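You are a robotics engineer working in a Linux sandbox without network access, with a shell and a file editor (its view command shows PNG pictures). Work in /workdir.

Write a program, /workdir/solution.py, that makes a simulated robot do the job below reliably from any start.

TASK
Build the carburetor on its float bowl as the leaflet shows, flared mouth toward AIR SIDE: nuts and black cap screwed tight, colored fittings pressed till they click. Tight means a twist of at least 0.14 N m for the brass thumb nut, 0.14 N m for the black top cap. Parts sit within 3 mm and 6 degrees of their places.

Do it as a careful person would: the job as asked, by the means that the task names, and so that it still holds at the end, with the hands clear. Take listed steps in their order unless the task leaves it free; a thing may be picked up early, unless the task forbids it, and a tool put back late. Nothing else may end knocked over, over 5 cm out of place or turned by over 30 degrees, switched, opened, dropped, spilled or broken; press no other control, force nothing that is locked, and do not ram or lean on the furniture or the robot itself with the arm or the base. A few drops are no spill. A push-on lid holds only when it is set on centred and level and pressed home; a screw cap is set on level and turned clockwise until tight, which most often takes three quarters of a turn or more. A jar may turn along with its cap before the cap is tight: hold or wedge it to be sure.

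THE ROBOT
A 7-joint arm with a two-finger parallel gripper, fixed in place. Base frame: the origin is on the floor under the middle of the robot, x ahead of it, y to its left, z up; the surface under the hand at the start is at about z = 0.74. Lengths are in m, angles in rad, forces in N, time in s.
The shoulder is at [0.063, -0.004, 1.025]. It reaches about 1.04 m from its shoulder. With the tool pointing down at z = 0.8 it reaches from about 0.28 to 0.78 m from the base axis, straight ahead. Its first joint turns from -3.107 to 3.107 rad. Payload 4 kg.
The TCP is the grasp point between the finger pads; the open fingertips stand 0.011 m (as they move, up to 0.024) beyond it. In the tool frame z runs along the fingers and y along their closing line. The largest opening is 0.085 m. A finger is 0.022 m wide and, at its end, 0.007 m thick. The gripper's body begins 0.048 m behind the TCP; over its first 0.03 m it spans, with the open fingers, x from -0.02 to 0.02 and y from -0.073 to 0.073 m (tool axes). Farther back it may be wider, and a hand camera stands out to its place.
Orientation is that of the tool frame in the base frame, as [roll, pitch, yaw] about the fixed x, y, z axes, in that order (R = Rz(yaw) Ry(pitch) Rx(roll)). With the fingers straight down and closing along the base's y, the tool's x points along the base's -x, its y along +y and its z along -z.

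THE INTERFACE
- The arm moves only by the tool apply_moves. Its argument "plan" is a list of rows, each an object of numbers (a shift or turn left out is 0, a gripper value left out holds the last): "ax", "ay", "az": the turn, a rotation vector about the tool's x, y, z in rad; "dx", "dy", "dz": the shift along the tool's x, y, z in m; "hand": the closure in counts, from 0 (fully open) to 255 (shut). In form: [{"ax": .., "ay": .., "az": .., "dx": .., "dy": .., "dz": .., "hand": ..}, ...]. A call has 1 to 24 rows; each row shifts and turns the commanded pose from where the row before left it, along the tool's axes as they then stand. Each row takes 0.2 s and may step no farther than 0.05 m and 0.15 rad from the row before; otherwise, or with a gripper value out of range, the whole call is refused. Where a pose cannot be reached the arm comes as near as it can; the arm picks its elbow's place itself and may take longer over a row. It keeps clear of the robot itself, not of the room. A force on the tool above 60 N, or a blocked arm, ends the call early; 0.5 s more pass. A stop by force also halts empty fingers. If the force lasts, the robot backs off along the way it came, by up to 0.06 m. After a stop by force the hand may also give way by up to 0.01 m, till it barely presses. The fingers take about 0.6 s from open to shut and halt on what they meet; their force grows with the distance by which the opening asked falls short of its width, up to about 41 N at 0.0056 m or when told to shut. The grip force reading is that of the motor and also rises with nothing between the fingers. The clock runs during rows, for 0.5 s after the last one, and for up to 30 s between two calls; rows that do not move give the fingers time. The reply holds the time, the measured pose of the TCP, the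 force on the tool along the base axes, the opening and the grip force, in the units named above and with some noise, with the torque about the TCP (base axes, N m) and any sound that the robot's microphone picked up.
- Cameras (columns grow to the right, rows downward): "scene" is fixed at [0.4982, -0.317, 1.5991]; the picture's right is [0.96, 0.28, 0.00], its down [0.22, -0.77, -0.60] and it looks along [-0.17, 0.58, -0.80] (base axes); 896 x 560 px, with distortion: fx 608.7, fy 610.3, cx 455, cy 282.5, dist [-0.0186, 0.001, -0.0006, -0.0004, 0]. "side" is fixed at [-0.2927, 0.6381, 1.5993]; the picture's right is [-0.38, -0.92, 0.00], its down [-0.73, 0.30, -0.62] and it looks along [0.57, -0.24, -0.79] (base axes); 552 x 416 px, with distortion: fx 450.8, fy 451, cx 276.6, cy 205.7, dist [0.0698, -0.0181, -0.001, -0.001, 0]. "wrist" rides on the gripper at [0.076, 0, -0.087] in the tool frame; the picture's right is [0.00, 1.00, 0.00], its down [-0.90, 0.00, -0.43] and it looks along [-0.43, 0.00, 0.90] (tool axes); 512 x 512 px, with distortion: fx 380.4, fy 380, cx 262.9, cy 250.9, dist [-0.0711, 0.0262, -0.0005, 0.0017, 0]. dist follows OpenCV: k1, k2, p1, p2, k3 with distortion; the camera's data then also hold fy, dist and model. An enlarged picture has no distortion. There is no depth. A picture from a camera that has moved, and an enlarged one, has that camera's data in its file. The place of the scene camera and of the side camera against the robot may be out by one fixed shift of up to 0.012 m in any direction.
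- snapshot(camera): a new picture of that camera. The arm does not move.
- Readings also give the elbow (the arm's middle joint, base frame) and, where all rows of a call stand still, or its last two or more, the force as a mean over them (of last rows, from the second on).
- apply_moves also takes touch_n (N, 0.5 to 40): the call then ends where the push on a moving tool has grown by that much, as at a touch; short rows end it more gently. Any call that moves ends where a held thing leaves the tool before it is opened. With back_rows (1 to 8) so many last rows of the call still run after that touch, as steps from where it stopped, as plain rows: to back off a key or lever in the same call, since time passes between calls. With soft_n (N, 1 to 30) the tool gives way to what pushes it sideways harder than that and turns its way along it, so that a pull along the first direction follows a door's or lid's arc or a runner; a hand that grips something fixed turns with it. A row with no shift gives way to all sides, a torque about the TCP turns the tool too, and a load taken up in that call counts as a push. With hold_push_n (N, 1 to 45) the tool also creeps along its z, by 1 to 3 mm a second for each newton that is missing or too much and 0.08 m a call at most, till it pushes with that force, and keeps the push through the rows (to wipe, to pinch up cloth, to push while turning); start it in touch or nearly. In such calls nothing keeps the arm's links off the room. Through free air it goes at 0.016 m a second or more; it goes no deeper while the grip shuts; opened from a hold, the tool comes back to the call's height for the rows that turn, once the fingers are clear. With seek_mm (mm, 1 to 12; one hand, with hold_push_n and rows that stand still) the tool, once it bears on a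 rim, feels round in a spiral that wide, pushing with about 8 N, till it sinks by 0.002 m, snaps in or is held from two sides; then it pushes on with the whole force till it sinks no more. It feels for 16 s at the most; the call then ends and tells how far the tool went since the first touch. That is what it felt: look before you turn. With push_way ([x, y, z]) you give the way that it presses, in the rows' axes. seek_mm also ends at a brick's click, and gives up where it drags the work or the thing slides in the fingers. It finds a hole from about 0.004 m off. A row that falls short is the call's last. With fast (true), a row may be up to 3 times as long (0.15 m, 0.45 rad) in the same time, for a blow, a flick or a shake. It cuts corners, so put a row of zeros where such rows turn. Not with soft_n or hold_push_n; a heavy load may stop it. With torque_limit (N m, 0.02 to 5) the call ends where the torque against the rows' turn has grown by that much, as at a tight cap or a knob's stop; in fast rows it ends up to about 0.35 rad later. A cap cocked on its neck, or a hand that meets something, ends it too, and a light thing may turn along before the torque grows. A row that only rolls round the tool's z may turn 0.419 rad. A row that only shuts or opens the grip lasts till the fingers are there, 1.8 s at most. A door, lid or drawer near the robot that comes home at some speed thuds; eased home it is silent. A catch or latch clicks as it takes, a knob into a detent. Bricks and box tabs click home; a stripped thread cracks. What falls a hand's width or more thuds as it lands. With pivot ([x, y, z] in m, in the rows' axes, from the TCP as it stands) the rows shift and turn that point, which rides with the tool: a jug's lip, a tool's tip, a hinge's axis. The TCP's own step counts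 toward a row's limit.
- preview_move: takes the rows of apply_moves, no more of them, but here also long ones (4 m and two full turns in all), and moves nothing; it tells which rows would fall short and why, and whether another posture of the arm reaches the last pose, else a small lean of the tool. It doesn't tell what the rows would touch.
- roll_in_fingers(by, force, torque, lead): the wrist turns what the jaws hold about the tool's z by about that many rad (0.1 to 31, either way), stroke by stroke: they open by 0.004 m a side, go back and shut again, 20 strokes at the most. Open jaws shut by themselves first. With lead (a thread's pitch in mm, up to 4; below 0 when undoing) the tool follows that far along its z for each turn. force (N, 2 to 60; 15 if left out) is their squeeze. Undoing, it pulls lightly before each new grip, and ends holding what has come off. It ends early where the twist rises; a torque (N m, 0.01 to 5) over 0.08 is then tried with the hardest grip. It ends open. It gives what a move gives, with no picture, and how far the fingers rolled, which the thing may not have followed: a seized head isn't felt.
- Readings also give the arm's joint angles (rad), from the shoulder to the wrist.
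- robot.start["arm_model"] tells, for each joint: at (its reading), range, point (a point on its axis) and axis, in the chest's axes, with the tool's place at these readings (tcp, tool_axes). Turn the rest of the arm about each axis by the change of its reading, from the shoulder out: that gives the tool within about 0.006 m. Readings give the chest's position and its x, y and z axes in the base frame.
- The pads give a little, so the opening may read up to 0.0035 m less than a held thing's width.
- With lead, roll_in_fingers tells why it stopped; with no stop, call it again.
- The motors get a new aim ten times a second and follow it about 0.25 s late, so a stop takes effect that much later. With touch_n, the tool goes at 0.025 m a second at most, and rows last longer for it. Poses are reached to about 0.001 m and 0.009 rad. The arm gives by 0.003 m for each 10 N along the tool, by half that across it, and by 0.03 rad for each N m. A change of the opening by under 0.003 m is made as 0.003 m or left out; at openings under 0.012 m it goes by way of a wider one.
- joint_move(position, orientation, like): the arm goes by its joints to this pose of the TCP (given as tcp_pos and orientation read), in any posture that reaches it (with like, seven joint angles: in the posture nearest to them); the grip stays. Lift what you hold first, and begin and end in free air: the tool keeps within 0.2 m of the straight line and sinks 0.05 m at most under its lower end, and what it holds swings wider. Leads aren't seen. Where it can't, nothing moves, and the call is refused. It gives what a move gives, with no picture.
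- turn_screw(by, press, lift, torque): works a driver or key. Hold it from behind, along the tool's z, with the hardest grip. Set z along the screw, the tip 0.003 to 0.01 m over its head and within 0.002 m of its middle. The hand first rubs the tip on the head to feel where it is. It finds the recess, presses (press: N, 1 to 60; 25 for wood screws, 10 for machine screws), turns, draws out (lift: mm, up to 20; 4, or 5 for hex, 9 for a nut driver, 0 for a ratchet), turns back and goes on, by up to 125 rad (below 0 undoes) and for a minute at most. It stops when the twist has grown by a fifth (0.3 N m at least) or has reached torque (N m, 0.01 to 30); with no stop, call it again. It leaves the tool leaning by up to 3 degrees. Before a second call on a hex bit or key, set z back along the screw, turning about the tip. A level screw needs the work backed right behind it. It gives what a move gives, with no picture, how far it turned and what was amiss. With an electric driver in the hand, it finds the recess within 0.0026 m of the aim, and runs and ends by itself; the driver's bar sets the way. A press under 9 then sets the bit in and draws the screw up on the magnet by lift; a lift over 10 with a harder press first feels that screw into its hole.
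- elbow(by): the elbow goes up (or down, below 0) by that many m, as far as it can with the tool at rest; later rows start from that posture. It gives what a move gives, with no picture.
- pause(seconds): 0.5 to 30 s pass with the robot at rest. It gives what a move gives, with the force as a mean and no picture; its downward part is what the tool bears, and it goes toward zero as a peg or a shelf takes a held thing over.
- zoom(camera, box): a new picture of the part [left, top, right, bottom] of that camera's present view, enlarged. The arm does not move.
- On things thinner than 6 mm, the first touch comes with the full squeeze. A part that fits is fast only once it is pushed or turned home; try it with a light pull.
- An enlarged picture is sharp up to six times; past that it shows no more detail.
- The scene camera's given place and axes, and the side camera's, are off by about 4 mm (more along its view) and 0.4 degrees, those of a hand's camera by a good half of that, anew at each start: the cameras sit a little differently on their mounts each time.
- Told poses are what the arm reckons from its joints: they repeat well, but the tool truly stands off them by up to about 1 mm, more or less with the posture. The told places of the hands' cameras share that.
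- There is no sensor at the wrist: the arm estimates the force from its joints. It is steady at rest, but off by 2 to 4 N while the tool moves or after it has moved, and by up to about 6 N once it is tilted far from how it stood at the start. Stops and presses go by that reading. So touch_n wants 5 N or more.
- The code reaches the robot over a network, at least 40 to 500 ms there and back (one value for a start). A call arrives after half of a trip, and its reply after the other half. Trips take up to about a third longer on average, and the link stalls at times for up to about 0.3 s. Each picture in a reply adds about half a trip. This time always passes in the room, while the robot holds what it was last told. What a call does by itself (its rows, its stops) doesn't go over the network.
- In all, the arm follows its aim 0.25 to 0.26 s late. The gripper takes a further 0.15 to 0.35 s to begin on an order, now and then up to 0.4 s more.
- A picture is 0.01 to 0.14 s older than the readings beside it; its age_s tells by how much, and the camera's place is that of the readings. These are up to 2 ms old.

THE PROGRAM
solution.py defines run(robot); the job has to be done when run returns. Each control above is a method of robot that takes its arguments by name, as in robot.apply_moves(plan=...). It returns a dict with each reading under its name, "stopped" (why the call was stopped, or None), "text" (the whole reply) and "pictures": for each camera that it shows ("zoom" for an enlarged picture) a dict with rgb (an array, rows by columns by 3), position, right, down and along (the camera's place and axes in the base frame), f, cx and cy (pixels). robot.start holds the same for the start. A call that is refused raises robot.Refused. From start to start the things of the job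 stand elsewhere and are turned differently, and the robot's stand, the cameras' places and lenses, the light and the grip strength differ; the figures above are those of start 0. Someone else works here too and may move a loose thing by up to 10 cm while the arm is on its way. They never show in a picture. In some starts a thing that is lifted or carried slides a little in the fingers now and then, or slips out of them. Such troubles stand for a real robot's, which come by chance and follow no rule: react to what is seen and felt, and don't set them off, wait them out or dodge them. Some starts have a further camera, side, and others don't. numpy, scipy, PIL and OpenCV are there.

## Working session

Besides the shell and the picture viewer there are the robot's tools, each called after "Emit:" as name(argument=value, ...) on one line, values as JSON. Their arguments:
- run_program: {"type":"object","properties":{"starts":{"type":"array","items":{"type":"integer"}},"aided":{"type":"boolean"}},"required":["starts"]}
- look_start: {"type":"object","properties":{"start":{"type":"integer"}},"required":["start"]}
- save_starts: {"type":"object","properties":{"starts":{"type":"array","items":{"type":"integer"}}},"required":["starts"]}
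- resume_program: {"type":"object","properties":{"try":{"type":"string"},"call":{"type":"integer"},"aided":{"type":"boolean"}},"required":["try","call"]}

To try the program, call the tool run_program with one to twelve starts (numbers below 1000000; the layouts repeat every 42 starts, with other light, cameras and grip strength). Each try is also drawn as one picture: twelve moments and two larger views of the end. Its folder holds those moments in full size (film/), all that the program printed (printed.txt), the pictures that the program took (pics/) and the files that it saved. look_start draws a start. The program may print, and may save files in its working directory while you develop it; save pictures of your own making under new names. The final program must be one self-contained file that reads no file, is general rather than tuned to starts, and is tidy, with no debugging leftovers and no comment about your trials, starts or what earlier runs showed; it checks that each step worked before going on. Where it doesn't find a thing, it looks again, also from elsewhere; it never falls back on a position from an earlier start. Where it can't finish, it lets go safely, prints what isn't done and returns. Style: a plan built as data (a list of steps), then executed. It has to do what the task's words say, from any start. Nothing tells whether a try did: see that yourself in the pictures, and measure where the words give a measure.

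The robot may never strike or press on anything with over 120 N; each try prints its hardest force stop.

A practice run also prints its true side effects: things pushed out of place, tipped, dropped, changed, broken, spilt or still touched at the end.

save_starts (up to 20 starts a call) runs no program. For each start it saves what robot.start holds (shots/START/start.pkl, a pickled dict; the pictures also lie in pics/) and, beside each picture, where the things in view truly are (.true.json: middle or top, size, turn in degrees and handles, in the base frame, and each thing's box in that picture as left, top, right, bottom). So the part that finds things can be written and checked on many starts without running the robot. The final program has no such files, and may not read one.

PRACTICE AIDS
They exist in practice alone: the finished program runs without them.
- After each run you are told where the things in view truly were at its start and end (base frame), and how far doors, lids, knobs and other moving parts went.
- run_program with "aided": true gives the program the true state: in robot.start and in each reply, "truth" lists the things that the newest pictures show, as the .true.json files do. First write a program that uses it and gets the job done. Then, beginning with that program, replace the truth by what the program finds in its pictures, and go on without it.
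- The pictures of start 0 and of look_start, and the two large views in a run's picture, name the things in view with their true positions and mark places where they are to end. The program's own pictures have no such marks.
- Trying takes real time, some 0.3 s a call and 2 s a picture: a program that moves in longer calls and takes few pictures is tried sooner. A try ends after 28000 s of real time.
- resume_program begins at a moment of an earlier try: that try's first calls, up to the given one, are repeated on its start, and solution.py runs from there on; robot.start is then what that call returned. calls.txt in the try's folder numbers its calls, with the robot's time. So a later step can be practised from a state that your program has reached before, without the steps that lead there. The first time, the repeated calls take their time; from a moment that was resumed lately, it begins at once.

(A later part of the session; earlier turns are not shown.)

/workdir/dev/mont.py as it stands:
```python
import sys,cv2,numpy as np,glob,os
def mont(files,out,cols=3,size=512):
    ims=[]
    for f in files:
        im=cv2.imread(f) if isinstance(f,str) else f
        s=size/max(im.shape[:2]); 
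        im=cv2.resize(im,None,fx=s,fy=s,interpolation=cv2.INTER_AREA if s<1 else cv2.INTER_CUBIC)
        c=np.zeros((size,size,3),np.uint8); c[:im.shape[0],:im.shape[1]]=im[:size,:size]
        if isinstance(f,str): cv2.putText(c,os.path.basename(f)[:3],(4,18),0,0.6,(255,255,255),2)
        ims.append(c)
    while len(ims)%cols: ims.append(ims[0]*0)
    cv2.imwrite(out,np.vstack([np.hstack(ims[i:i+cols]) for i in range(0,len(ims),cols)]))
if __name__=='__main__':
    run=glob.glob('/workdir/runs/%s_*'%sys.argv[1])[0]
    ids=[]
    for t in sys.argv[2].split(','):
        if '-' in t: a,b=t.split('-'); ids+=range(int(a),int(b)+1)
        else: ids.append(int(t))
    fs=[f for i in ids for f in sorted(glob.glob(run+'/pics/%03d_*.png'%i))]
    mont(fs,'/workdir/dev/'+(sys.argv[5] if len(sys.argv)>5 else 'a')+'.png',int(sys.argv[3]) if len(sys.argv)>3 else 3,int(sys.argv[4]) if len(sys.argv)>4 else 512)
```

```bash
cd /workdir; cat dev/src/70_finder.py; cat dev/vt.py; cat dev/slips.py
```

```text
# ------------------------------------------------------------ finding things

SURVEY = [(0, 0), (-25, 0), (-50, 0), (-40, 1), (-15, 1), (15, 1), (40, 1), (50, 0), (25, 0)]
LIKELY = 0.35
SEARCH_ORDER = [GASKET, BODY, FLOAT, VENT, NUT, CAP, BOOT, CHOKE, INLET, NEEDLE, SPRING, SLIDE]


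def ball(point, radius):
    return point + radius * np.vstack([np.eye(3), -np.eye(3)])


class Lost(Trouble):
    """A part is not where it was."""


class Hopeless(Trouble):
    """Trying again would not help."""


class Finder:
    """Moves the hand about and keeps the scene up to date."""

    def __init__(self, robot):
        self.robot, self.arm, self.scene = robot, Arm(robot), Scene(robot.start["tcp_pos"])
        self.camera, self.planner = Camera(self.arm), Planner(self.arm, self.scene)
        self.held, self.hold, self.grip, self.heading = None, None, 0.0, 0.0

    # ---- moving

    def hand(self):
        """The hand's shape, with what it holds."""
        hand = Shape()
        hand.blocks = list(hand_shape(round(max(self.arm.width, self.arm.opening), 3)).blocks)
        if self.held:
            shape = self.held.kind.shape
            for corners in [corners for corners, _ in shape.solids] if shape.reach > 0.04 else [shape.corners]:
                corners = put(inv(self.hold), corners) / MM
                hand.block(None, corners.min(0), corners.max(0))
        return hand

    def moved(self, stopped):
        """Check a move through free air."""
        if self.held:
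            self.held.pose = self.arm.tool @ inv(self.hold)
            if self.arm.width < self.grip - 5 * MM:
                part, self.held = self.held, None
                part.score = 0
                raise Lost(f"the {part.kind.name} slipped out of the fingers")
        if stopped:
            raise Trouble(f"the arm was stopped: {stopped}")

    def travel(self, goal):
        for T in self.planner.route(goal, self.hand(), self.held):
            self.moved(self.arm.go(T))
            if norm(self.arm.force) > 20:
                raise Trouble("the hand met something on its way")

    def spread(self, opening):
        """Set the empty fingers, higher up if there is no room for that here."""
        space = Space(self.scene)
        for _ in range(4):
            if not space.clear([self.arm.aim], hand_shape(opening), 5 * MM):
                self.moved(self.arm.slide(raised(self.arm.aim, 0.03)))
        self.arm.jaws(opening)

    # ---- looking

    def screens(self, thing):
        return [(other.kind.shape, other.pose) for other in self.scene.others(thing)
                if norm(other.middle - thing.middle) < 0.1 + other.kind.shape.reach]

    def views_of(self, points, count, distance):
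        """Enlarged pictures of the points, from sides that differ."""
        middle, space, hand = points.mean(0), Space(self.scene), self.hand()
        choices = list(product(np.arange(-150, 151, 30) * DEG, (-0.2, 0, 0.2, 0.445, 0.7, 0.95), (0, 0.05, 0.12)))
        tools = np.array([self.camera.gaze(middle, self.arm.outward(middle) + turn, lean, distance + more)
                          for turn, lean, more in choices])
        rays = (tools @ self.camera.mount)[:, :3, 2]
        cost = self.arm.solve(tools)[1] + 4 * np.array(choices)[:, 2] + 0.5 * abs(between(rays, -Z) - 0.45)
        round_about = space.points - middle
        round_about = round_about[(norm(round_about) > norm(points - middle).max() + 3 * MM) & (norm(round_about) < distance)]
        cost += [3 * (norm(np.cross(round_about[round_about @ ray < 0], ray)) < 12 * MM).any() for ray in rays]
        views, fresh = [], 1 - 0.1 * between(tools[:, :3, 0], self.arm.tool[:3, 0])
        while len(views) < count and np.isfinite(cost.min()):
            k = (cost - fresh).argmin()
            cost[k] = np.inf
            if not space.clear([tools[k]], hand, 0.015):
                continue
            self.travel(tools[k])
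            views.append(self.camera.look(points))
            apart = between(rays, rays[k]) + 0.3 * between(tools[:, :3, 0], tools[k, :3, 0])
            fresh = apart if len(views) == 1 else np.minimum(fresh, apart)
        return views

    def sweep(self, aside=0.0, out=0.0):
        """Pictures of the whole table from high above."""
        views = []
        for turn, far in SURVEY:
            heading = self.heading + (turn + aside) * DEG
            T = self.camera.gaze(level(heading) * (0.55 + 0.25 * far + out) + self.scene.table * Z, heading,
                                 0.445 + 0.3 * far + out, 0.5 + 0.05 * far)
            if self.scene.things:
                self.travel(T)
            else:
                self.moved(self.arm.go(T))
            views.append(self.camera.look())
        self.camera.tone = self.scene.find_table(views)
        for view in views:
            view.tone = self.camera.tone
        return views

    def fixed_views(self):
        views = [View(self.robot.snapshot(camera=name)["pictures"][name]) for name in self.robot.start["pictures"] if name != "wrist"]
        for view in views:
            view.tone = self.scene.find_table([view])
        return views

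    def measure(self, thing, views, slack=4, reaches=(4, 3, 2, 1.5, 1, 0.7, 0.5)):
        """Fit a thing at rest to the views; gives the share of its edges that were met."""
        upright = thing.kind.sides == 0 and abs(thing.pose[2, 2]) > 0.9
        tilt = 1.2 * bool(upright and thing.kind.peg)
        thing.pose, met = fit(thing.kind.shape, thing.pose, views, (slack, slack, 0.4, tilt, tilt, 0 if upright else 2.5 * slack),
                              screens=self.screens(thing), reaches=reaches)
        return met

    def sight(self, kind, views, others):
        """Likely places of a thing of this kind, judged by colour and by edges, the best first."""
        found = [thing for thing in self.scene.spot(kind, views, others)[:8] if thing.score > 0.2]
        merits = [thing.score * (1 + self.measure(thing, views, reaches=(4, 3, 2, 1.5))) for thing in found]
        return [found[k] for k in np.argsort(merits)[::-1]]

    def add(self, kind, views):
        found = self.sight(kind, views, self.scene.things)
        if not found:
            return None
        self.scene.things.append(found[0])
        if kind is GASKET and found[0].pose[2, 3] > self.scene.table + 7 * MM and not self.scene.the(CRADLE):
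            self.scene.things.append(Thing(CRADLE, raised(found[0].pose, -CRADLE_TOP * MM), loose=False))
        return found[0]

    def calibrate(self, bowl):
        """Measure the bowl, the table's height and the camera's error together; then see which side has the label."""
        views = self.views_of(bowl.corners, 7, 0.25)
        for widest in (12, 6, 20, 6):
            bowl.pose, met = fit(BOWL.shape, bowl.pose, views, (5, 5, 3, 0, 0, 3), mount=self.camera.error,
                                 reaches=np.r_[np.linspace(widest, 2, 15), 1.5, 1, 1, 0.7, 0.5, 0.5])
            if met > 0.8:
                break
        if met < 0.6:
            raise Trouble("the float bowl could not be measured")
        self.scene.table = bowl.pose[2, 3]
        shades = []
        for T in (bowl.pose, bowl.pose @ turned(Z, np.pi)):
            label, wood = (put(T, grid(xs, [-45], np.arange(7, 16, 2)) * MM) for xs in (np.arange(-28, 29), np.r_[-70:-40, 40:70]))
            facing = [view for view in views if unit(view.pose[:3, 3] - label.mean(0)) @ T[:3, 1] < -0.08]
            shade = [np.median(view.sample(view.tint[..., 2], view.pixels(label)))
                     - np.median(view.sample(view.tint[..., 2], view.pixels(wood))) for view in facing]
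            shades.append(np.median(shade) if shade else -0.3)
        if shades[1] < shades[0]:
            bowl.pose = bowl.pose @ turned(Z, np.pi)
        self.note("shades", shades)

    def note(self, *words):
        pass

    def survey(self):
        scene = self.scene
        for name, picture in self.robot.start["pictures"].items():
            if name != "wrist":
                scene.find_table([View(picture)])
        self.heading = heading_of(scene.top[norm(scene.top[:, :2]) < 0.9].mean(0))
        self.arm.slide(raised(self.arm.aim, 0.05))
        views = self.sweep()
        fixed = self.fixed_views()
        bowl = self.add(BOWL, views)
        if not bowl:
            raise Trouble("the float bowl was not found")
        bowl.loose = False
        scene.carve([(view, 6 * MM) for view in views] + [(view, 20 * MM) for view in fixed])
        self.calibrate(bowl)
        for view in views:
            view.pose = view.told @ twist(self.camera.error)
        for _ in range(2):
            scene.things += filter(None, [scene.find_stand(views + fixed, views)])
        rack = self.add(RACK, views)
        if rack:
            rack.loose = False
            if rack.pose[:3, 0] @ bowl.pose[:3, 0] < 0:
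                rack.pose = rack.pose @ turned(Z, np.pi)
        for kind in SEARCH_ORDER:
            for _ in range(sum(step.kind is kind for step in PLAN)):
                self.add(kind, views)
        scene.carve([(view, 6 * MM) for view in views] + [(view, 20 * MM) for view in fixed])

    def examine(self, thing):
        """Look at a loose part closely and mend its pose and its score."""
        kind, others, before = thing.kind, self.scene.others(thing), thing.score
        views = self.views_of(ball(thing.middle, kind.shape.reach + 8 * MM), 2, 0.18 + kind.shape.reach)
        if not views:
            thing.score = 0
            return
        poses = [thing.pose] + [guess.pose for guess in self.scene.match_at(views[0], views[0].pixels(thing.middle), kind, others)]
        poses += [swung(T, kind.shape, np.pi) for T in poses if kind.sides == 1 or kind.sides == 0 and abs(T[2, 2]) < 0.9]
        scores = []
        for T in poses:
            thing.pose = T
            met = self.measure(thing, views)
            shows_hole = kind is FLOAT and abs(T[2, 2]) > 0.9  # on its side, a float has the same outline
            scores.append((met * self.scene.likeness(thing, views, others) * (1 + 0.09 * shows_hole), met, thing.pose))
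        score, met, thing.pose = max(scores, key=lambda entry: entry[0])
        thing.score = max(score, 0.85 * before * met)
        self.note("examine", kind.name, [(round(float(s), 2), round(float(m), 2), round(T[2, 2], 1)) for s, m, T in scores])

    def candidates(self, kind, known):
        """Places where a loose part of this kind may be: where it was, round about there, and all over the table."""
        scene, tried = self.scene, []
        looks = [partial(self.sweep, aside, out) for aside, out in ((0, 0), (12, -0.08), (-12, 0.05))]
        if known:
            looks.insert(0, partial(self.views_of, ball(np.r_[known.middle[:2], scene.table], 0.15), 2, 0.33))
            scene.things = scene.others(known)
            if known.score:
                yield known
        self.spread(WIDEST)
        for look in looks:
            views = look()
            for others in (scene.things, [thing for thing in scene.things if not thing.loose]):
                new = (thing for thing in self.sight(kind, views, others)
                       if all(norm(thing.middle - place) > 0.015 for place in tried))
                for thing in islice(new, 2):
                    tried.append(thing.middle)
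                    yield thing

    def find(self, kind, known):
        """A loose part of this kind, measured from close by; at best the known one."""
        scene, seen = self.scene, []
        loose = [thing for thing in scene.things if thing.kind is kind and thing.loose]
        known = known or max(loose, key=lambda thing: thing.score, default=None)
        for thing in self.candidates(kind, known):
            seen.append(thing)
            with scene.supposing(thing):
                self.examine(thing)
            if thing.score > kind.sure:
                break
        best = max(seen, key=lambda thing: thing.score, default=None)
        if not best or best.score < LIKELY:
            raise Hopeless(f"the {kind.name} was not found")
        for thing in seen:
            if thing.score > LIKELY and not scene.loose_at(thing):
                scene.enter(thing)
        scene.enter(best)
        if best is not known:
            scene.clutter = scene.clutter[norm((scene.clutter - best.middle)[:, :2]) > kind.shape.reach + 0.02]
        return best

    def confirm(self, thing):
        """Measure a part once more from where the hand is; gives the share of its edges that were met."""
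        view, before = self.camera.look(thing.corners), thing.pose
        met = self.measure(thing, [view], 1.5, (2, 1.5, 1, 0.7, 0.5))
        self.note("confirm", round(float(met), 2), (thing.middle - put(before, thing.kind.shape.middle)) / MM)
        if met < 0.4:
            thing.pose = before
            raise Lost(f"the {thing.kind.name} is no longer at its place")
        return met
import sys; sys.path.insert(0,'dev')
from rl import *
from mont import mont
f=sorted(glob.glob('runs/044_start36/line*.state'),key=lambda f:int(re.findall(r'line(\d+)',f)[0]))[-1]
st=pickle.loads(zlib.decompress(open(f,'rb').read())); told,error,gripped=st['cam']['told'],st['cam']['error'],st['own']['gripped']
ims=[];im2=[]
def load(n):
    p='runs/043_start36/pics/%d_zoom.'%n; j=json.load(open(p+'json')); j['rgb']=cv2.imread(p+'png')[:,:,::-1].copy(); v=View(j)
    v.pose=v.told@twist(error); v.tool=v.told@inv(told); return v
s8=pickle.loads(zlib.decompress(open('runs/044_start36/step08.state','rb').read())); V=[t[1] for t in s8['things'] if t[0]==VENT.name][0]
V,met=fit(VENT.shape,V,[load(n) for n in (842,844,847,850)],(3,3,.4,1,1,0)); gripped=inv(V)@load(850).tool; print(met,between(gripped[:3,2],-Z)/DEG,gripped[:3,3]/MM)

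for n in (854,858,860,865,870):
    p='runs/043_start36/pics/%d_zoom.'%n; j=json.load(open(p+'json')); j['rgb']=cv2.imread(p+'png')[:,:,::-1].copy(); v=View(j)
    v.pose=v.told@twist(error); v.tool=v.told@inv(told); v.blind|=v.draw(hand_shape(.017),v.tool)>0
    across=v.tool[:3,1]; down=unit(across[2]*across-Z); axes=np.c_[np.cross(across,down),across,down]; E=v.tool@inv(gripped)
    for side,out in ((.5,ims),(2,None),(4,im2)):
        T,met=fit(VENT.shape,E,[v],(0.6,0.5,2,side,1.2,.5),axes)
        print(n,side,'%.2f'%met,untwist(inv(v.tool)@T@gripped)/np.repeat((MM,DEG),3),'tip',put(inv(v.tool),T[:3,3])/MM)
        if out is not None:
            im=overlay(v,VENT.shape,T,(255,0,0)); c=v.pixels(put(T,VENT.shape.middle)); r=int(v.focal*.02/v.depth(T[:3,3]))
            out.append(cv2.getRectSubPix(im,(2*r,2*r),tuple(c)))
mont(ims+im2,'dev/a.png',5,300)
import re,glob,sys,numpy as np
for d in sorted(glob.glob('/workdir/runs/%s*'%sys.argv[1]),key=lambda d:int(d.split('start')[1])):
    L=open(d+'/log.txt').read().split('\n'); step=None; n=0; said=0
    for i,l in enumerate(L):
        if l.startswith('=='): step=' '.join(l.split()[1:4]); said=0
        m=re.match(r'  (\d+) ',l)
        if m: n=int(m[1])
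        if l.startswith('# grasp'): said=0; first=None
        if l.startswith('# hold'):
            v=[float(x) for x in re.findall(r'-?\d+\.?\d*',l)]; e=L[i+1] if 'err' in L[i+1] else ''
            ev=[float(x) for x in re.findall(r'-?\d+\.?\d*',e)]
            first=first or v[0]
            bad=v[0]<.6 or v[0]<.75*first or np.linalg.norm(v[1:4])>2 or np.linalg.norm(v[4:])>3.5 or ev and (np.linalg.norm(np.array(ev[:3])+(0,0,1.2))>3 or abs(ev[3]-ev[4])>3)
            if bad and said<2: said+=1; print(d.split('start')[1],step,n+1,'%.2f'%first,l[7:],e[4:])
```

```bash
cd /workdir; grep -n "yellow" runs/044_start36/log.txt | head; awk '/^== .*yellow/{f=1} f' runs/044_start36/log.txt | cut -c1-190 | head -70; cat runs/043_start36/printed.txt | head -30
```

```text
31:thing yellow vent cap 0.89 [285.1   1.6  33.2] up 1.0 45
906:== 8 yellow vent in the front boss call 775 cpu 116 wall 1345
909:# examine yellow vent cap [(0.88, 0.97, 1.0), (0.88, 0.97, 1.0)]
952:# truth yellow vent cap [ -0.3 -39.2] z [106, 131] tilt 0
== 8 yellow vent in the front boss call 775 cpu 116 wall 1345
  776 joint {} z=120.3 F=[ 0.7  0.8 -0.1] tz=0.080 w=0.0 g=34  
  778 joint {} z=117.2 F=[0.5 0.6 1.6] tz=0.230 w=0.0 g=34  
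# examine yellow vent cap [(0.88, 0.97, 1.0), (0.88, 0.97, 1.0)]
# grasp (17, -15, 16.5, 0, 0) 0
  780 apply {'n': 1, 'hand': 171} z=117.4 F=[0.6 0.7 1.6] tz=0.170 w=28.1 g=0  
  781 joint {} z=123.3 F=[-0.2  1.1  0.3] tz=0.180 w=28.1 g=0  
# confirm 1.00 [ 0.1 -0.2 -0. ]
  783 apply {'n': 2} z=98.5 F=[ 0.8 -0.8  0.8] tz=0.410 w=28.1 g=0  
  784 apply {'touch_n': 6, 'n': 13} z=61.0 F=[0.3 1.  1.2] tz=0.200 w=28.1 g=0  
# confirm 0.90 [ 0.2 -0.2 -0. ]
# off [-0.1  0.4  0.7]
  786 apply {'n': 1, 'hand': 228} z=60.6 F=[0.4 1.2 0.6] tz=0.190 w=16.7 g=43  
  787 apply {'n': 4} z=79.6 F=[-1.7  0.5  0.7] tz=0.150 w=16.7 g=42  
  788 apply {'n': 6} z=113.8 F=[ 1.5 -0.6  0. ] tz=0.220 w=16.7 g=43  
# hold 0.89 [-0.3  0.3 -0.3 -0.   0.5 -0. ]
#   err [ 0.7  0.5 -1.2] tilt 1/0 
  790 joint {} z=201.4 F=[ 0.4 -0.3  0.5] tz=0.260 w=16.7 g=43  
  791 joint {} z=201.2 F=[ 0.8  0.5 -0.5] tz=0.250 w=16.7 g=43  
  792 joint {} z=169.6 F=[1.1 2.  0.3] tz=0.100 w=16.7 g=43  
# hold 0.95 [-0.1  0.1 -0.4 -0.2  0.3 -0. ]
#   err [ 0.9  0.8 -1. ] tilt 0/1 
# onto [ 0.1 -0.2 -0. ]
  794 apply {'n': 3} z=158.3 F=[-0.7  2.5  1.7] tz=0.130 w=16.7 g=43  
# hold 0.96 [-0.1  0.2 -0.5 -0.1  0.3 -0. ]
#   err [ 0.8  0.8 -1. ] tilt 0/1 
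# onto [ 0.3 -0.  -0. ]
  796 apply {'n': 1} z=156.1 F=[0.4 1.8 2.4] tz=0.200 w=16.7 g=43  
  797 apply {'touch_n': 6, 'n': 9} z=146.3 F=[-1.1 -0.2  7.8] tz=0.250 w=16.7 g=43  
# over 0.95
  798 apply {'n': 1, 'hand': 181} z=146.3 F=[-0.3  0.   2.7] tz=0.250 w=24.8 g=0  
  799 apply {'n': 6} z=186.8 F=[0.4 0.2 2.3] tz=0.200 w=24.8 g=0  
  800 apply {'n': 1, 'hand': 255} z=186.9 F=[ 0.3 -0.1  1.9] tz=0.210 w=0.0 g=34  
  801 joint {} z=169.1 F=[-2.2  0.7  1.2] tz=0.250 w=0.0 g=34  
  802 apply {'touch_n': 6, 'n': 13} z=156.5 F=[0.2 0.4 2.7] tz=0.260 w=0.0 g=33 stopped in row 13: TOUCH 
# pressed [0.7 0.4 2.2] [0.2 0.4 2.7] []
  803 apply {'n': 1} z=156.4 F=[0.1 0.7 7. ] tz=0.240 w=0.0 g=33  
# pressed [0.3 0.1 2.1] [0.1 0.7 7. ] []
  804 apply {'n': 1} z=156.3 F=[-0.5  0.2 11.2] tz=0.240 w=0.0 g=33  
# pressed [0.4 0.1 2. ] [-0.5  0.2 11.2] []
  805 apply {'n': 1} z=156.1 F=[-0.3 -0.4 15.5] tz=0.250 w=0.0 g=34  
# pressed [0.5 0.3 1.8] [-0.3 -0.4 15.5] []
  806 apply {'n': 1} z=155.1 F=[-2.  -0.4 19.4] tz=0.220 w=0.0 g=33  {'heard': 'snap'}
# pressed [ 0.2 -0.3  0.8] [-2.  -0.4 19.4] ['snap']
  807 apply {'n': 6} z=199.1 F=[1.1 1.  1. ] tz=0.120 w=0.0 g=34  
# check 0.98 [-0.   0.1  0.2 -0.3  0.3  0. ]
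# truth yellow vent cap [ -0.3 -39.2] z [106, 131] tilt 0
== 9 slide in the tower call 808 cpu 119 wall 1416
cpu 119 calls 808 wall 1416 {'apply_moves': array([549., 813.,   0.]), 'joint_move': array([127., 362.,   0.]), 'snapshot': array([11.,  9., 11.]), 'zoom': array([121.,  91., 121.])}
Done: first float on its pin
Done: second float on its pin
Done: gasket over the studs
Done: body over the studs
first thumb nut: the thumb nut slipped out of the fingers
Done: first thumb nut
Done: second thumb nut
Done: white inlet in the side boss
Done: blue choke in the rear boss
yellow vent in the front boss: the yellow vent cap does not sit in its place
yellow vent in the front boss: the yellow vent cap is no longer at its place
Stopped: the yellow vent cap was not found. Not done: yellow vent in the front boss; slide in the tower; needle in the slide; spring in the slide; black cap on the tower; red boot on the cap.
```

```bash
cd /workdir; cat dev/src/60_planner.py; cat dev/mk.py
```

```text
# ------------------------------------------------------- grasps and free ways

HOVER, SPARE = 65 * MM, 11 * MM
MARGINS = (5 * MM, 2.5 * MM, 0.8 * MM)
AROUND = np.array([turned(Z, k * 15 * DEG) for k in range(24)])


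def raised(T, height):
    return shift(height * Z) @ T


def backed(T, distance):
    return T @ shift(-distance * Z)


def lowest(shape, T):
    return put(T, shape.corners)[:, 2].min()


class Space:
    """What the hand has to keep clear of."""

    def __init__(self, scene, without=None):
        self.table = scene.table
        skins = [put(thing.pose, thing.kind.shape.skin) for thing in scene.others(without)]
        self.points = np.vstack([scene.clutter, *skins]).astype(np.float32)

    def gap(self, T, hand, enough):
        """The least distance between the hand at this pose and the things, up to enough."""
        corners = put(T, hand.corners)
        low, high = (corners.min(0) - enough).astype(np.float32), (corners.max(0) + enough).astype(np.float32)
        near = self.points[self.points[:, 2] > low[2]]
        for k in (0, 1):
            near = near[(near[:, k] > low[k]) & (near[:, k] < high[k])]
        near = put(inv(T), near)
        near = near[((near > hand.corners.min(0) - enough) & (near < hand.corners.max(0) + enough)).all(1)]
        for low, high, _ in hand.blocks if len(near) else ():
            enough = min(enough, norm(np.maximum(np.maximum(low - near, near - high), 0)).min())
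        return enough

    def clear(self, poses, hand, margin):
        return all(lowest(hand, T) > self.table + 0.8 * MM and self.gap(T, hand, margin) >= margin for T in poses)


@dataclass
class Grasp:
    """The tool's pose in a part's frame. Grasps with the same key differ by a turn about a round part's axis only.

    give: how much narrower the part can get by turning between the shutting fingers.
    """
    pose: np.ndarray
    width: float
    lean: float = 0
    cost: float = 0
    key: tuple = ()
    give: float = 0


@cache
def grasps_of(kind):
    grasps = []
    for grip in kind.grips:
        first, last = grip.zone
        stretch = np.linspace(first, last, 41)
        lines = [level(k * 15 * DEG) for k in range(24)] if grip.across is None else [grip.across, -grip.across]
        for lean, height, past in product(range(-180, 180, 15), np.arange(first - 5, last + 6, 1.5), (-2.5, -1.2, 0, 2.5, 4, 6)):
            sin, cos = np.sin(lean * DEG), np.cos(lean * DEG)
            if past and abs(sin) < 0.6:
                continue
            behind_tip, aside = (stretch - height) * cos + past, (stretch - height) * sin
            covered = (behind_tip > 1.2) & (behind_tip < 36) & (abs(aside) < 10)
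            bite = covered.mean() * (last - first)
            if bite < 0.5 * grip.bite or bite > grip.bite + 12:
                continue
            cost = 1.5 * max(1 - bite / grip.bite, 0) + 0.03 * max(bite - grip.bite, 0) + 0.3 * (grip is not kind.grips[0])
            cost += 0.5 * max(1 - behind_tip[covered].mean() / 4, 0)
            if abs(sin) > 0.6:
                cost += 0.02 * abs(stretch[covered].mean() - np.clip(kind.shape.middle[2] / MM, first, last))
            for number, line in enumerate(lines):
                along = sin * np.cross(line, Z) - cos * Z
                point = height * MM * Z + (past * MM - fingertip(grip.width * MM)) * along
                key = (grip.width, lean, height, past, number if kind.sides == 1 else 0)
                grasps.append(Grasp(pose(np.c_[np.cross(line, along), line, along], point), grip.width * MM, abs(lean), cost, key))
    length = 2 * kind.shape.middle[2]
    for along, line, past in product(AROUND[:, :3, 0], (Z, -Z), (0, 2, 4, 6)) if kind.sides == 0 else ():
        point = length / 2 * Z + (past * MM - fingertip(length)) * along
        tool = pose(np.c_[np.cross(line, along), line, along], point)
        grasps.append(Grasp(tool, length, 90, 1.4 - 0.15 * past, ("ends", past, line[2])))
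    return grasps


def squared(thing):
    """The same thing in the frame that suits planning: the upper end up if both are alike, y level if it is round."""
    T, kind = thing.pose, thing.kind
    if kind.reversible and T[2, 2] < -0.3:
        T = reversed_pose(kind, T)
    if kind.sides == 0 and abs(T[2, 2]) < 0.9:
        side = unit(np.cross(Z, T[:3, 2]))
        T = pose(np.c_[np.cross(side, T[:3, 2]), side, T[:3, 2]], T[:3, 3])
    return T


def reversed_pose(kind, T):
    return T @ shift(2 * kind.shape.middle[2] * Z) @ turned(X, np.pi)


@dataclass
class Place:
    """Poses that would all do for a part; the rest is as in Step, but in m."""
    poses: np.ndarray
    entry: float = 0
    stop: float = 0
    drop: float = 0
    lean: float = 180
    screwed: bool = False
    onto: Thing = None


class Planner:
    def __init__(self, arm, scene):
        self.arm, self.scene = arm, scene

    def seat(self, step):
        onto = self.scene.the(step.onto)
        poses = onto.pose @ shift(np.array(step.seat) * MM) @ AROUND[::24 // (step.kind.sides or 24)]
        return Place(poses, step.entry * MM, step.stop * MM, step.drop * MM, step.lean, step.way == "screw", onto)

    def free_spots(self, thing, reach):
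        """Roomy spots on the table at about this reach, the best first."""
        spots = self.scene.top[self.scene.on_table(self.scene.top, 0.06)]
        off = abs(norm((spots - self.arm.shoulder)[:, :2]) - reach)
        spots, off = spots[off < 0.13], off[off < 0.13]
        room = cKDTree(Space(self.scene, thing).points[:, :2]).query(spots[:, :2])[0]
        order = np.argsort(0.3 * off + 0.03 * norm(spots - thing.middle) - np.minimum(room, 0.11))
        chosen = []
        for spot, free in zip(spots[order], room[order]):
            if free > thing.kind.shape.reach + 0.015 and all(norm(spot - other) > 0.08 for other in chosen):
                chosen.append(np.r_[spot[:2], self.scene.table])
        return chosen[:4]

    def leads_on(self, thing, T, places):
        """Whether a part at this pose could be taken on to one of the places with room to spare."""
        present, thing.pose = thing.pose, T
        onward = self.grasp(thing, places, MARGINS[:1])
        thing.pose = present
        return onward is not None

    def upright_places(self, thing, seat):
        """Places to stand a part up from which it can go to its seat, the best first."""
        kind, rack, places = thing.kind, self.scene.the(RACK), []
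        for number in (1, 2, 3) if 0 < kind.peg < 20 else (0,) if kind.peg else ():
            hole = self.scene.hole(number)
            if all(norm((other.middle - hole)[:2]) > 15 * MM for other in self.scene.things if other is not rack):
                places.append(Place(shift(hole - kind.peg * MM * Z) @ AROUND, kind.peg * MM, drop=0.5 * kind.peg * MM, onto=rack))
        for spot in self.free_spots(thing, 0.52) if UPRIGHT in kind.tilts else ():
            facing = shift(spot) @ turned(Z, self.arm.outward(spot)) @ AROUND @ kind.rests[0]
            places += [Place(facing, drop=MM)] if kind.sides == 0 else [Place(T[None]) for T in facing[::6]]
        return (place for place in places if self.leads_on(thing, place.poses[0], [seat]))

    def lying_places(self, thing, seat):
        """Places to lay a part down from which it can go to its seat or be stood up."""
        rests = [rest for rest in thing.kind.rests if abs(rest[2, 2]) < 0.5]
        for rest, spot, aside in product(rests, self.free_spots(thing, 0.6), (0, -45, 45, -90, 90)):
            T = shift(spot) @ turned(Z, self.arm.outward(spot) + np.pi + aside * DEG - heading_of(rest[:3, 2])) @ rest
            if self.leads_on(thing, T, chain([seat], self.upright_places(thing, seat))):
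                yield Place(T @ AROUND if thing.kind.sides == 0 else T[None], drop=MM)

    def next_move(self, thing, step):
        """The grasp and the place for a part's next move toward its seat, or None."""
        seat = self.seat(step)
        for margins in (MARGINS[:2], MARGINS[2:]):
            for places in ([seat], islice(self.upright_places(thing, seat), 4), islice(self.lying_places(thing, seat), 4)):
                if move := self.grasp(thing, places, margins):
                    return move
            if move := self.pinch(thing, margins[-1]):
                return move
        return None

    def arcs(self, T, width, space, margin, rise=0.0):
        """The free turns of the hand about its own axis here that will do for screwing: the first pose and the angle of each."""
        middle = T @ turned(Z, self.arm.solve(T)[0][0, 6])
        angles = np.arange(-150, 151, 10) * DEG
        hand = releasing_shape(width)
        poses = [middle @ turned(Z, angle) for angle in angles]
        free = [reached and space.clear([P], hand, margin) and self.arm.reaches(raised(P, rise))[0]
                for P, reached in zip(poses, self.arm.reaches(poses))]
        runs = [run for run, in ndimage.find_objects(ndimage.label(free)[0])]
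        return [(poses[run.start], np.ptp(angles[run])) for run in runs if np.ptp(angles[run]) > 35 * DEG]

    def delivery(self, place, hold, width, space, margin):
        """The part's pose at a place for this hold (the tool in the part's frame), and how far over it the hand stays clear."""
        tools = place.poses @ hold
        over = np.array([raised(T, place.entry + 15 * MM) for T in tools])
        cost = self.arm.solve(tools)[1] + self.arm.solve(over)[1] + np.where(tools[:, 2, 2] < -0.3, 0, np.inf)
        hand = releasing_shape(width)
        if place.screwed and np.isfinite(cost.min()):
            arcs = self.arcs(tools[cost.argmin()], width, space, margin, place.entry + 15 * MM)
            return (max(arcs, key=lambda arc: round(arc[1], 2))[0] @ inv(hold), 0) if arcs else None
        for k in np.argsort(cost)[:np.isfinite(cost).sum()]:
            if space.clear([raised(tools[k], place.drop), over[k], backed(over[k], 30 * MM)], hand, margin):
                height = place.drop
                while height > 0 and space.clear([raised(tools[k], max(height - MM, 0))], hand, min(margin, 1.5 * MM)):
                    height = max(height - MM, 0)
                return place.poses[k], height
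        return None

    def fingertips_on(self, part):
        """The tool's pose at which the shut fingers stand on top of a part, with most room round them."""
        space, top = Space(self.scene, part), put(part.pose, part.kind.shape.top * Z)
        tools = np.array([pose(pointing(heading), top + fingertip(0) * Z) @ shift(aside * MM * Y)
                          for heading, aside in product(np.arange(0, 360, 15) * DEG, (0, -3, 3))])
        room = np.array([space.gap(raised(T, -2 * MM), hand_shape(0), 4 * MM) for T in tools])
        cost = self.arm.solve(tools)[1] + 0.1 * between(tools[:, :3, 0], self.arm.tool[:3, 0])
        cost += (0.4 * norm(tools[:, :2, 3] - top[:2]) - room) / MM
        return tools[cost.argmin()]

    def way_out(self, thing, T):
        """The tool's poses that take a gripped part off its rest."""
        racked = thing.kind.peg and thing.pose[2, 2] > 0.9
        up = raised(T, (thing.kind.peg * bool(racked) + 10) * MM)
        return [up, backed(up, 35 * MM)]

    def grasp(self, thing, places, margins=MARGINS):
        """The best grasp with which a part can be taken and brought to one of the places, and that place; or None."""
        frames = [squared(thing)]
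        if thing.kind.reversible and abs(frames[0][2, 2]) < 0.3:
            frames.append(squared(Thing(thing.kind, reversed_pose(thing.kind, frames[0]))))
        options = [(frame, grasp) for frame in frames for grasp in grasps_of(thing.kind)]
        tools = np.array([frame @ grasp.pose for frame, grasp in options])
        kept = np.flatnonzero((tools[:, 2, 2] < -0.4) & (abs(tools[:, 2, 1]) < 0.52))
        tools, lean = tools[kept], np.arccos(-tools[kept, 2, 2].clip(-1, 1))
        cost = np.array([options[k][1].cost for k in kept]) + 0.5 * lean ** 2 + 0.3 * (lean > 0.1) + 2.5 * abs(tools[:, 2, 1])
        cost += self.arm.solve(tools)[1]
        cost[~self.arm.reaches(tools @ shift(-HOVER * Z))] = np.inf
        for width in {grasp.width for _, grasp in options}:
            tips = np.vstack([hand_shape(width).corners, hand_shape(width + SPARE).corners])
            low = (tools[:, 2, :3] @ tips.T).min(1) + tools[:, 2, 3] < self.scene.table + 0.8 * MM
            cost[low & np.array([options[k][1].width == width for k in kept])] = np.inf
        around, without = Space(self.scene), Space(self.scene, thing)

        @cache
        def takes(k, margin):
            width = options[kept[k]][1].width
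            out, hand = self.way_out(thing, tools[k]), hand_shape(width + SPARE)
            return (without.clear([backed(tools[k], back * HOVER) for back in (0, 0.25, 0.6, 1)] + out, hand, margin)
                    and self.arm.reaches(out).all() and around.clear([tools[k]], hand, 0.8 * MM))

        order = np.argsort(cost)[:np.isfinite(cost).sum()]
        for place in places if any(takes(k, margins[-1]) for k in order) else ():
            for margin in margins:
                delivered = {}
                for k in order:
                    frame, grasp = options[kept[k]]
                    if grasp.lean > place.lean or delivered.get(grasp.key) is False or not takes(k, margin):
                        continue
                    delivered[grasp.key] = self.delivery(place, grasp.pose, grasp.width, without, min(margin, 2 * MM)) is not None
                    if delivered[grasp.key]:
                        thing.pose = frame
                        return grasp, place
        return None

    def pinch(self, thing, margin):
        """Any grasp that will lift a hemmed-in part off the table, and a place for it in the open; or None."""
        around, without, table = Space(self.scene), Space(self.scene, thing), self.scene.table
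        middle, corners, narrowest = thing.middle, thing.corners, min(grip.width for grip in thing.kind.grips) * MM
        if corners[:, 2].min() > table + 3 * MM or norm((without.points - middle)[:, :2]).min() > 0.07:
            return None
        grasps = []
        for heading, lean, roll, aside in product(range(0, 360, 15), (0, -15, 15, -30, 30), (0, -10, 10), (0, -4, 4, -8, 8)):
            axes = pointing(heading * DEG, lean * DEG) @ spin(X, roll * DEG)
            span = (corners - middle) @ axes[:, 1]
            width = round(np.ptp(span), 3)
            if width + SPARE > WIDEST:
                continue
            tools = (pose(axes, middle + axes @ (aside * MM, span.min() + width / 2, past * MM - fingertip(width)))
                     for past in (5, 3, 1))
            for T in islice((T for T in tools if lowest(hand_shape(width + SPARE), T) > table + 1.5 * MM), 1):
                cost = 0.1 * abs(aside) + 0.01 * abs(lean) + 0.03 * abs(roll) + 0.05 * (T[2, 3] - table) / MM
                grasps.append(Grasp(inv(thing.pose) @ T, width, cost=cost, give=max(width - narrowest, 0)))
        turns = np.array([swung(thing.pose, thing.kind.shape, k * 15 * DEG) for k in range(24)])
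        places = [Place(shift((spot - middle) * (1, 1, 0)) @ turns, drop=MM) for spot in self.free_spots(thing, 0.55)]
        for room, grasp in product((2 * margin, margin), sorted(grasps, key=lambda grasp: grasp.cost)):
            T, hand = thing.pose @ grasp.pose, hand_shape(grasp.width + SPARE)
            way = [backed(T, back * HOVER) for back in (0, 0.25, 0.6, 1)] + self.way_out(thing, T)
            if without.clear(way, hand, room) and around.clear([T], hand, 0.8 * MM) and self.arm.reaches(way).all():
                for place in places:
                    if self.delivery(place, grasp.pose, grasp.width, without, 2 * MM):
                        return grasp, place
        return None

    def route(self, goal, hand, held):
        """Poses to go by, joint by joint, so as to come to the goal without touching anything."""
        arm, space = self.arm, Space(self.scene, held)
        ends = [space.gap(T, hand, 0.03) for T in (arm.aim, goal)]

        def lifted(T, height, radius):
            T = raised(T, max(self.scene.table + height - lowest(hand, T), 0))
            inward = -level(arm.outward(T[:3, 3]))
            T = shift(inward * max(norm((T[:3, 3] - arm.shoulder)[:2]) - radius, 0)) @ T
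            return next((P for P in (shift(inward * k * 0.02) @ T for k in range(20)) if arm.reaches(P)[0]), T)

        def passes(T, margin):
            near = [0.6 * gap + 0.15 * norm((T - end)[:3, 3]) for gap, end in zip(ends, (arm.aim, goal))]
            return space.clear([T], hand, min(margin, *near))

        short = norm((goal - arm.aim)[:2, 3]) < 0.1 or min(lowest(hand, arm.aim), lowest(hand, goal)) > self.scene.table + 0.09
        ways = [[goal]] if short else []
        for height, radius in ((0.1, 1), (0.16, 1), (0.16, 0.45), (0.22, 1), (0.22, 0.45), (0.36, 1), (0.36, 0.45)):
            way = [lifted(arm.aim, height, radius), lifted(goal, height, radius), goal]
            ways.append([T for T, same in zip(way, (arm.aim, goal, None)) if same is None or norm((T - same)[:3, 3]) > 5 * MM])
        for margin, way in product((0.02, 0.008, 0.002), ways):
            if arm.reaches(way).all() and all(passes(T, margin) for T in arm.swing(way)):
                return way
        raise Trouble("no free way for the hand")
"mk.py [-r RUN STEP] [-l LAST] [-x extra.py]"
import sys,glob,base64,pickle,zlib
a=sys.argv[1:]; src=''.join(open(f).read() for f in sorted(glob.glob('/workdir/dev/src/*.py')))
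state,first,last='',0,99
if '-r' in a:
    i=a.index('-r'); run=glob.glob('/workdir/runs/%s*'%a[i+1])[0]; first=int(a[i+2]) if a[i+2].isdigit() else 0; raw=open(run+('/step%02d.state'%first if a[i+2].isdigit() else '/%s.state'%a[i+2]),'rb').read(); state=base64.b64encode(raw).decode()
    print(run,'call',pickle.loads(zlib.decompress(raw))['n'])
if '-l' in a: last=int(a[a.index('-l')+1])
extra=open(a[a.index('-x')+1]).read() if '-x' in a else ''
open('/workdir/solution.py','w').write(src+'\n'+extra+open('/workdir/dev/dbg.py').read()+'SKIP = [%s]\n'%(a[a.index('-s')+1] if '-s' in a else '')+'FIRST, LAST, STATE = %d, %d, %r\n'%(first,last,state))
```

```bash
cd /workdir; sed -n '850,905p' runs/043_start36/calls.txt | cut -c1-220; cat dev/dbg.py
```

```text
850 1714.5 s zoom
851 1716.9 s apply_moves
852 1719.1 s joint_move
853 1719.3 s zoom
854 1728.1 s joint_move
855 1728.3 s zoom
856 1731.6 s joint_move
857 1733.0 s joint_move
858 1733.2 s zoom
859 1742.6 s joint_move
860 1742.8 s zoom
861 1746.3 s joint_move
862 1746.5 s zoom
863 1756.5 s joint_move
864 1756.7 s zoom
865 1763.7 s joint_move
866 1763.9 s snapshot
867 1766.4 s joint_move
868 1766.6 s snapshot
869 1769.6 s joint_move
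870 1769.8 s snapshot
871 1771.9 s joint_move
872 1772.1 s snapshot
873 1774.6 s joint_move
874 1774.8 s snapshot
875 1777.3 s joint_move
876 1777.5 s snapshot
877 1779.8 s joint_move
878 1780.0 s snapshot
879 1782.2 s joint_move
880 1782.4 s snapshot
881 1784.6 s joint_move
882 1784.8 s snapshot
883 1792.1 s joint_move
884 1793.2 s joint_move
885 1793.4 s zoom
886 1801.7 s joint_move
887 1801.9 s zoom
888 1803.9 s joint_move
889 1809.1 s joint_move
890 1810.6 s joint_move
891 1810.8 s zoom
892 1819.7 s joint_move
893 1819.9 s zoom
894 1825.9 s joint_move
895 1829.0 s joint_move
896 1830.1 s joint_move
897 1830.3 s zoom
898 1831.6 s joint_move
899 1841.2 s joint_move
900 1842.3 s joint_move
901 1842.5 s zoom
902 1845.3 s joint_move
903 1845.5 s zoom
904 1855.0 s joint_move
905 1855.2 s zoom


# ======== development harness
import pickle, base64, zlib, traceback, os, time
np.set_printoptions(precision=1, suppress=True, linewidth=200)
LOG = open('log.txt', 'w')
def log(*a): print(*a, file=LOG, flush=True)
KN = {k.name: k for k in list(globals().values()) if isinstance(k, Kind)}
SN = {id(k.shape): k.name.split()[-1] if k is not CAP else 'topcap' for k in KN.values()}
class Tap:
    def __init__(s, robot, start=None, n=0): s.r = robot; s.start = start or robot.start; s.Refused = robot.Refused; s.n = n; s.truth = []; s.pics = 0
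    def __getattr__(s, name):
        def call(**kw):
            t0 = time.time()
            try: r = getattr(s.r, name)(**kw)
            except s.Refused as e: log('  - %s REFUSED %s' % (name, str(e)[:150]), np.array(kw.get('like', [])), BB.arm.joints); raise
            s.n += 1; w = WALL.setdefault(name, [0, 0, 0]); w[0] += 1; w[1] += time.time() - t0; w[2] += len(r.get('pictures') or ())
            if r.get('truth'): s.truth = r['truth']
            if name in ('zoom', 'snapshot'): return r
            o = {k: v for k, v in kw.items() if k not in ('plan', 'position', 'orientation', 'like')}
            if 'plan' in kw: o['n'] = len(kw['plan']); o.update({'hand': kw['plan'][0]['hand']} if 'hand' in kw['plan'][0] else {})
            extra = {k: v for k, v in r.items() if k not in KNOWN and not k.startswith('stopped')}
            log('  %d %s %s z=%.1f F=%s tz=%.3f w=%.1f g=%.0f %s %s' % (s.n, name[:5], o, (r['tcp_pos'][2] - .74) * 1000, np.array(r['ft_force']), r['torque'][2], r['gripper_width'] * 1000, r['grasp_force'], (r['stopped'] or '').replace('the force on the tool changed by as much as was asked','TOUCH').split('; the commanded')[0][:140], extra or ''))
            return r
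        return call
KNOWN = {'stopped', 'text', 'time', 'tcp_pos', 'orientation', 'ft_force', 'torque', 'gripper_width', 'grasp_force', 'joint angles', 'elbow', 'pictures', 'truth', 'chest position', 'chest axes', 'mean force', "joints allow a turn about the tool's z of"}
_fit, _look, _spot = fit, Camera.look, Scene.spot
FITS = []; WALL = {}; T0 = time.time()
def look(self, *a, **k):
    v = _look(self, *a, **k); v.n = TAP.n; v.truth = TAP.truth; return v
Camera.look = look
def fit(shape, T, views, *a, **k):
    R, m = _fit(shape, T, views, *a, **k)
    FITS.append((TAP.n, SN.get(id(shape)), T, R, float(m), [(getattr(v, 'n', -1), v.pose) for v in views])); return R, m
import re
Finder.note = lambda self, *w: log('#', re.sub(r'np.float\d+\(([^)]*)\)', r'\1', ' '.join('%.2f' % x if isinstance(x, (float, np.floating)) else str(x) for x in w)))
def save(b, name):
    st = dict(n=TAP.n, held=b.held and b.scene.things.index(b.held), things=[(t.kind.name, t.pose, t.score, t.loose) for t in b.scene.things], scene={k: v for k, v in vars(b.scene).items() if k != 'things'},
              cam={k: v for k, v in vars(b.camera).items() if k not in ('arm', 'first')}, arm={k: v for k, v in vars(b.arm).items() if k not in ('robot', 'reply')},
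              own={k: v for k, v in vars(b).items() if k not in ('robot', 'arm', 'scene', 'camera', 'planner', 'held') and isinstance(v, (int, float, str, np.ndarray, np.floating, type(None)))},
              start={k: ({c: {q: (x[:, :, :] * 0 if q == 'rgb' else x) for q, x in p.items()} for c, p in v.items()} if k == 'pictures' else v) for k, v in TAP.start.items() if k != 'truth'})
    open(name + '.state', 'wb').write(zlib.compress(pickle.dumps(st)))
def tell(b, kind):
    B = b.scene.the(BOWL).pose
    for t in TAP.truth:
        if t['name'].split()[-1] == kind.name.split()[-1] and norm(np.array(t['centre']) - B[:3, 3]) < .2:
            log('# truth', t['name'], put(inv(B), t['centre'])[:2] / MM, 'z', [round((z - .74) * 1000) for z in t['foot_top_z']], 'tilt', t['tilt'], *(['yaw %.1f' % ((t['yaw'] - heading_of(B[:3, 0]) / DEG + 90) % 180 - 90)] if kind.sides else ['yaw %.0f bowl %.0f' % (t['yaw'], heading_of(B[:3, 0]) / DEG)] if kind in (NUT, CAP) else []))
_do, _survey = Builder.do, Builder.survey
def do(self, step, *a, **k):
    n = PLAN.index(step)
    if n < FIRST or n in SKIP: return
    log('==', n, step.name, 'call', TAP.n, 'cpu %.0f' % time.process_time(), 'wall %.0f' % (time.time() - T0)); save(self, 'step%02d' % n)
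    if n > LAST: raise SystemError('end of test')
    try: return _do(self, step, *a, **k)
    finally: tell(self, step.kind)
def survey(self):
    global BB; BB = self
    if not STATE:
        _survey(self); B = inv(self.scene.the(BOWL).pose)
        log('error', self.camera.error * 1000, 'table %.4f' % self.scene.table, 'clutter', len(self.scene.clutter))
        for t in self.scene.things: log('thing', t.kind.name, '%.2f' % t.score, put(B, t.middle) / MM, 'up %.1f' % t.pose[2, 2], '%.0f' % (heading_of((B @ t.pose)[:3, 0]) / DEG))
        return
    st = ST; self.scene.things = [Thing(KN[k], *r) for k, *r in st['things']]
    vars(self.scene).update(st['scene']); vars(self.camera).update(st['cam']); vars(self.arm).update(st['arm']); vars(self).update(st['own'])
    self.held = None if st.get('held') is None else self.scene.things[st['held']]
    if 'experiment' in globals(): experiment(self); raise SystemError
Builder.do, Builder.survey = do, survey
_mh = Builder.measure_hold
def measure_hold(self, view):
    _mh(self, view); p = self.held
    c = [t for t in view.truth if t['name'].split()[-1] == p.kind.name.split()[-1] and norm(np.array(t['centre']) - p.middle) < .04]
    if c:
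        m = (p.corners.min(0) + p.corners.max(0)) / 2; e = (m - c[0]['centre']) / MM
        log('#   err', e, 'tilt %.0f/%.0f' % (between(p.pose[:3, 2], Z) / DEG, c[0]['tilt']), '!!' if norm(e) > 2.5 else '')
Builder.measure_hold = measure_hold
_br = Builder.bear_round
def bear_round(self, seat, *a):
    aim = self.arm.aim; self.camera.look(self.held.corners); self.arm.aim = aim; tell(self, NUT); _br(self, seat, *a)
Builder.bear_round = bear_round
_line_up = Builder.line_up
def line_up(self, place):
    r = _line_up(self, place); self.seat_ = r[0]; save(self, 'line%d' % TAP.n); return r
Builder.line_up = line_up
_run = run
def run(robot):
    global TAP, ST
    ST = pickle.loads(zlib.decompress(base64.b64decode(STATE))) if STATE else None
    TAP = Tap(robot, ST and ST['start'], ST['n'] if ST else 0)
    try: _run(TAP)
    except SystemError: pass
    except Exception: log(traceback.format_exc()); print(traceback.format_exc()[-300:])
    pickle.dump(FITS, open('fits.pkl', 'wb')); log('cpu %.0f' % time.process_time(), 'calls', TAP.n, 'wall %.0f' % (time.time() - T0), {k: np.round(v) for k, v in WALL.items()})
```

```bash
cd /workdir; sed -n '790,852p' runs/043_start36/calls.txt | awk '{printf "%s:%s:%s  ", $1,$2,substr($4,1,5)} END{print ""}'; ls runs/043_start36/pics | grep png | awk -F_ '$1>830 && $1<920' | tr '\n' ' '; python3 dev/vt.py | cut -c1-150
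```

```text
790:1608.7:apply  791:1616.1:joint  792:1616.3:zoom  793:1617.6:apply  794:1620.9:apply  795:1621.1:zoom  796:1623.3:apply  797:1624.9:apply  798:1626.8:apply  799:1627.0:zoom  800:1628.8:joint  801:1631.4:joint  802:1632.6:joint  803:1632.8:zoom  804:1634.5:apply  805:1634.7:zoom  806:1635.8:apply  807:1637.7:apply  808:1639.9:apply  809:1641.0:apply  810:1641.2:zoom  811:1642.8:apply  812:1645.0:apply  813:1647.2:apply  814:1648.1:apply  815:1648.3:zoom  816:1649.3:apply  817:1651.4:apply  818:1654.1:apply  819:1655.1:apply  820:1656.8:apply  821:1658.7:apply  822:1660.0:apply  823:1661.7:joint  824:1665.6:joint  825:1667.1:joint  826:1670.5:apply  827:1671.4:apply  828:1672.3:apply  829:1673.2:apply  830:1674.1:apply  831:1675.0:apply  832:1676.0:apply  833:1676.9:apply  834:1677.8:apply  835:1678.7:apply  836:1679.6:apply  837:1682.2:apply  838:1682.4:zoom  839:1682.9:zoom  840:1685.3:joint  841:1685.5:zoom  842:1695.0:joint  843:1695.2:zoom  844:1700.3:joint  845:1700.6:zoom  846:1703.3:apply  847:1704.7:joint  848:1704.9:zoom  849:1714.3:joint  850:1714.5:zoom  851:1716.9:apply  852:1719.1:joint  
840_zoom.png 842_zoom.png 844_zoom.png 847_zoom.png 850_zoom.png 854_zoom.png 858_zoom.png 860_zoom.png 865_zoom.png 870_zoom.png 894_zoom.png 895_zoom.png 897_zoom.png 899_zoom.png 901_zoom.png 904_zoom.png 906_zoom.png 909_zoom.png 911_zoom.png 914_zoom.png 916_zoom.png 918_zoom.png 0.9650209 14.856293683416986 [-5.41  0.07 39.25]
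854 0.5 0.93 [-0.08  0.11  0.11 -0.01  0.08 -0.  ] tip [-4.86  0.22 39.44]
854 2 0.93 [-0.1   0.12  0.11  0.02  0.11  0.  ] tip [-4.86  0.22 39.44]
854 4 0.93 [-0.11  0.17  0.12  0.11  0.12  0.03] tip [-4.86  0.2  39.45]
858 0.5 0.82 [ 0.43 -0.09 -0.47  0.15 -0.86  0.04] tip [-4.99 -0.08 38.78]
858 2 0.81 [ 0.31  0.71 -0.39  2.18 -0.58  0.56] tip [-4.92 -0.73 38.85]
858 4 0.99 [-0.06  2.49 -0.33  7.42 -0.02  1.91] tip [-4.83 -2.64 38.67]
860 0.5 0.83 [ 0.3  -0.06 -0.32  0.01 -0.54  0.  ] tip [-4.91  0.04 38.96]
860 2 0.82 [ 0.42  0.61 -0.41  1.84 -0.81  0.48] tip [-4.96 -0.58 38.82]
860 4 0.93 [ 0.3   1.88 -0.43  5.66 -0.68  1.48] tip [-4.95 -2.02 38.65]
865 0.5 0.80 [ 0.35  0.01 -0.31  0.11 -0.62  0.03] tip [-4.91  0.05 38.96]
865 2 0.79 [ 0.07  0.98 -0.4   2.51 -0.11  0.67] tip [-4.83 -0.69 38.88]
865 4 0.98 [-0.06  2.12 -0.38  6.11  0.01  1.63] tip [-4.83 -2.1  38.72]
870 0.5 0.78 [-0.11  0.09 -0.23  0.05 -0.03  0.01] tip [-4.96  0.16 39.09]
870 2 0.82 [-0.34  0.86 -0.15  2.31  0.32  1.47] tip [-4.94 -0.73 39.17]
870 4 0.89 [-0.23  1.68 -0.08  4.68 -0.21  3.07] tip [-5.12 -1.68 39.09]
```

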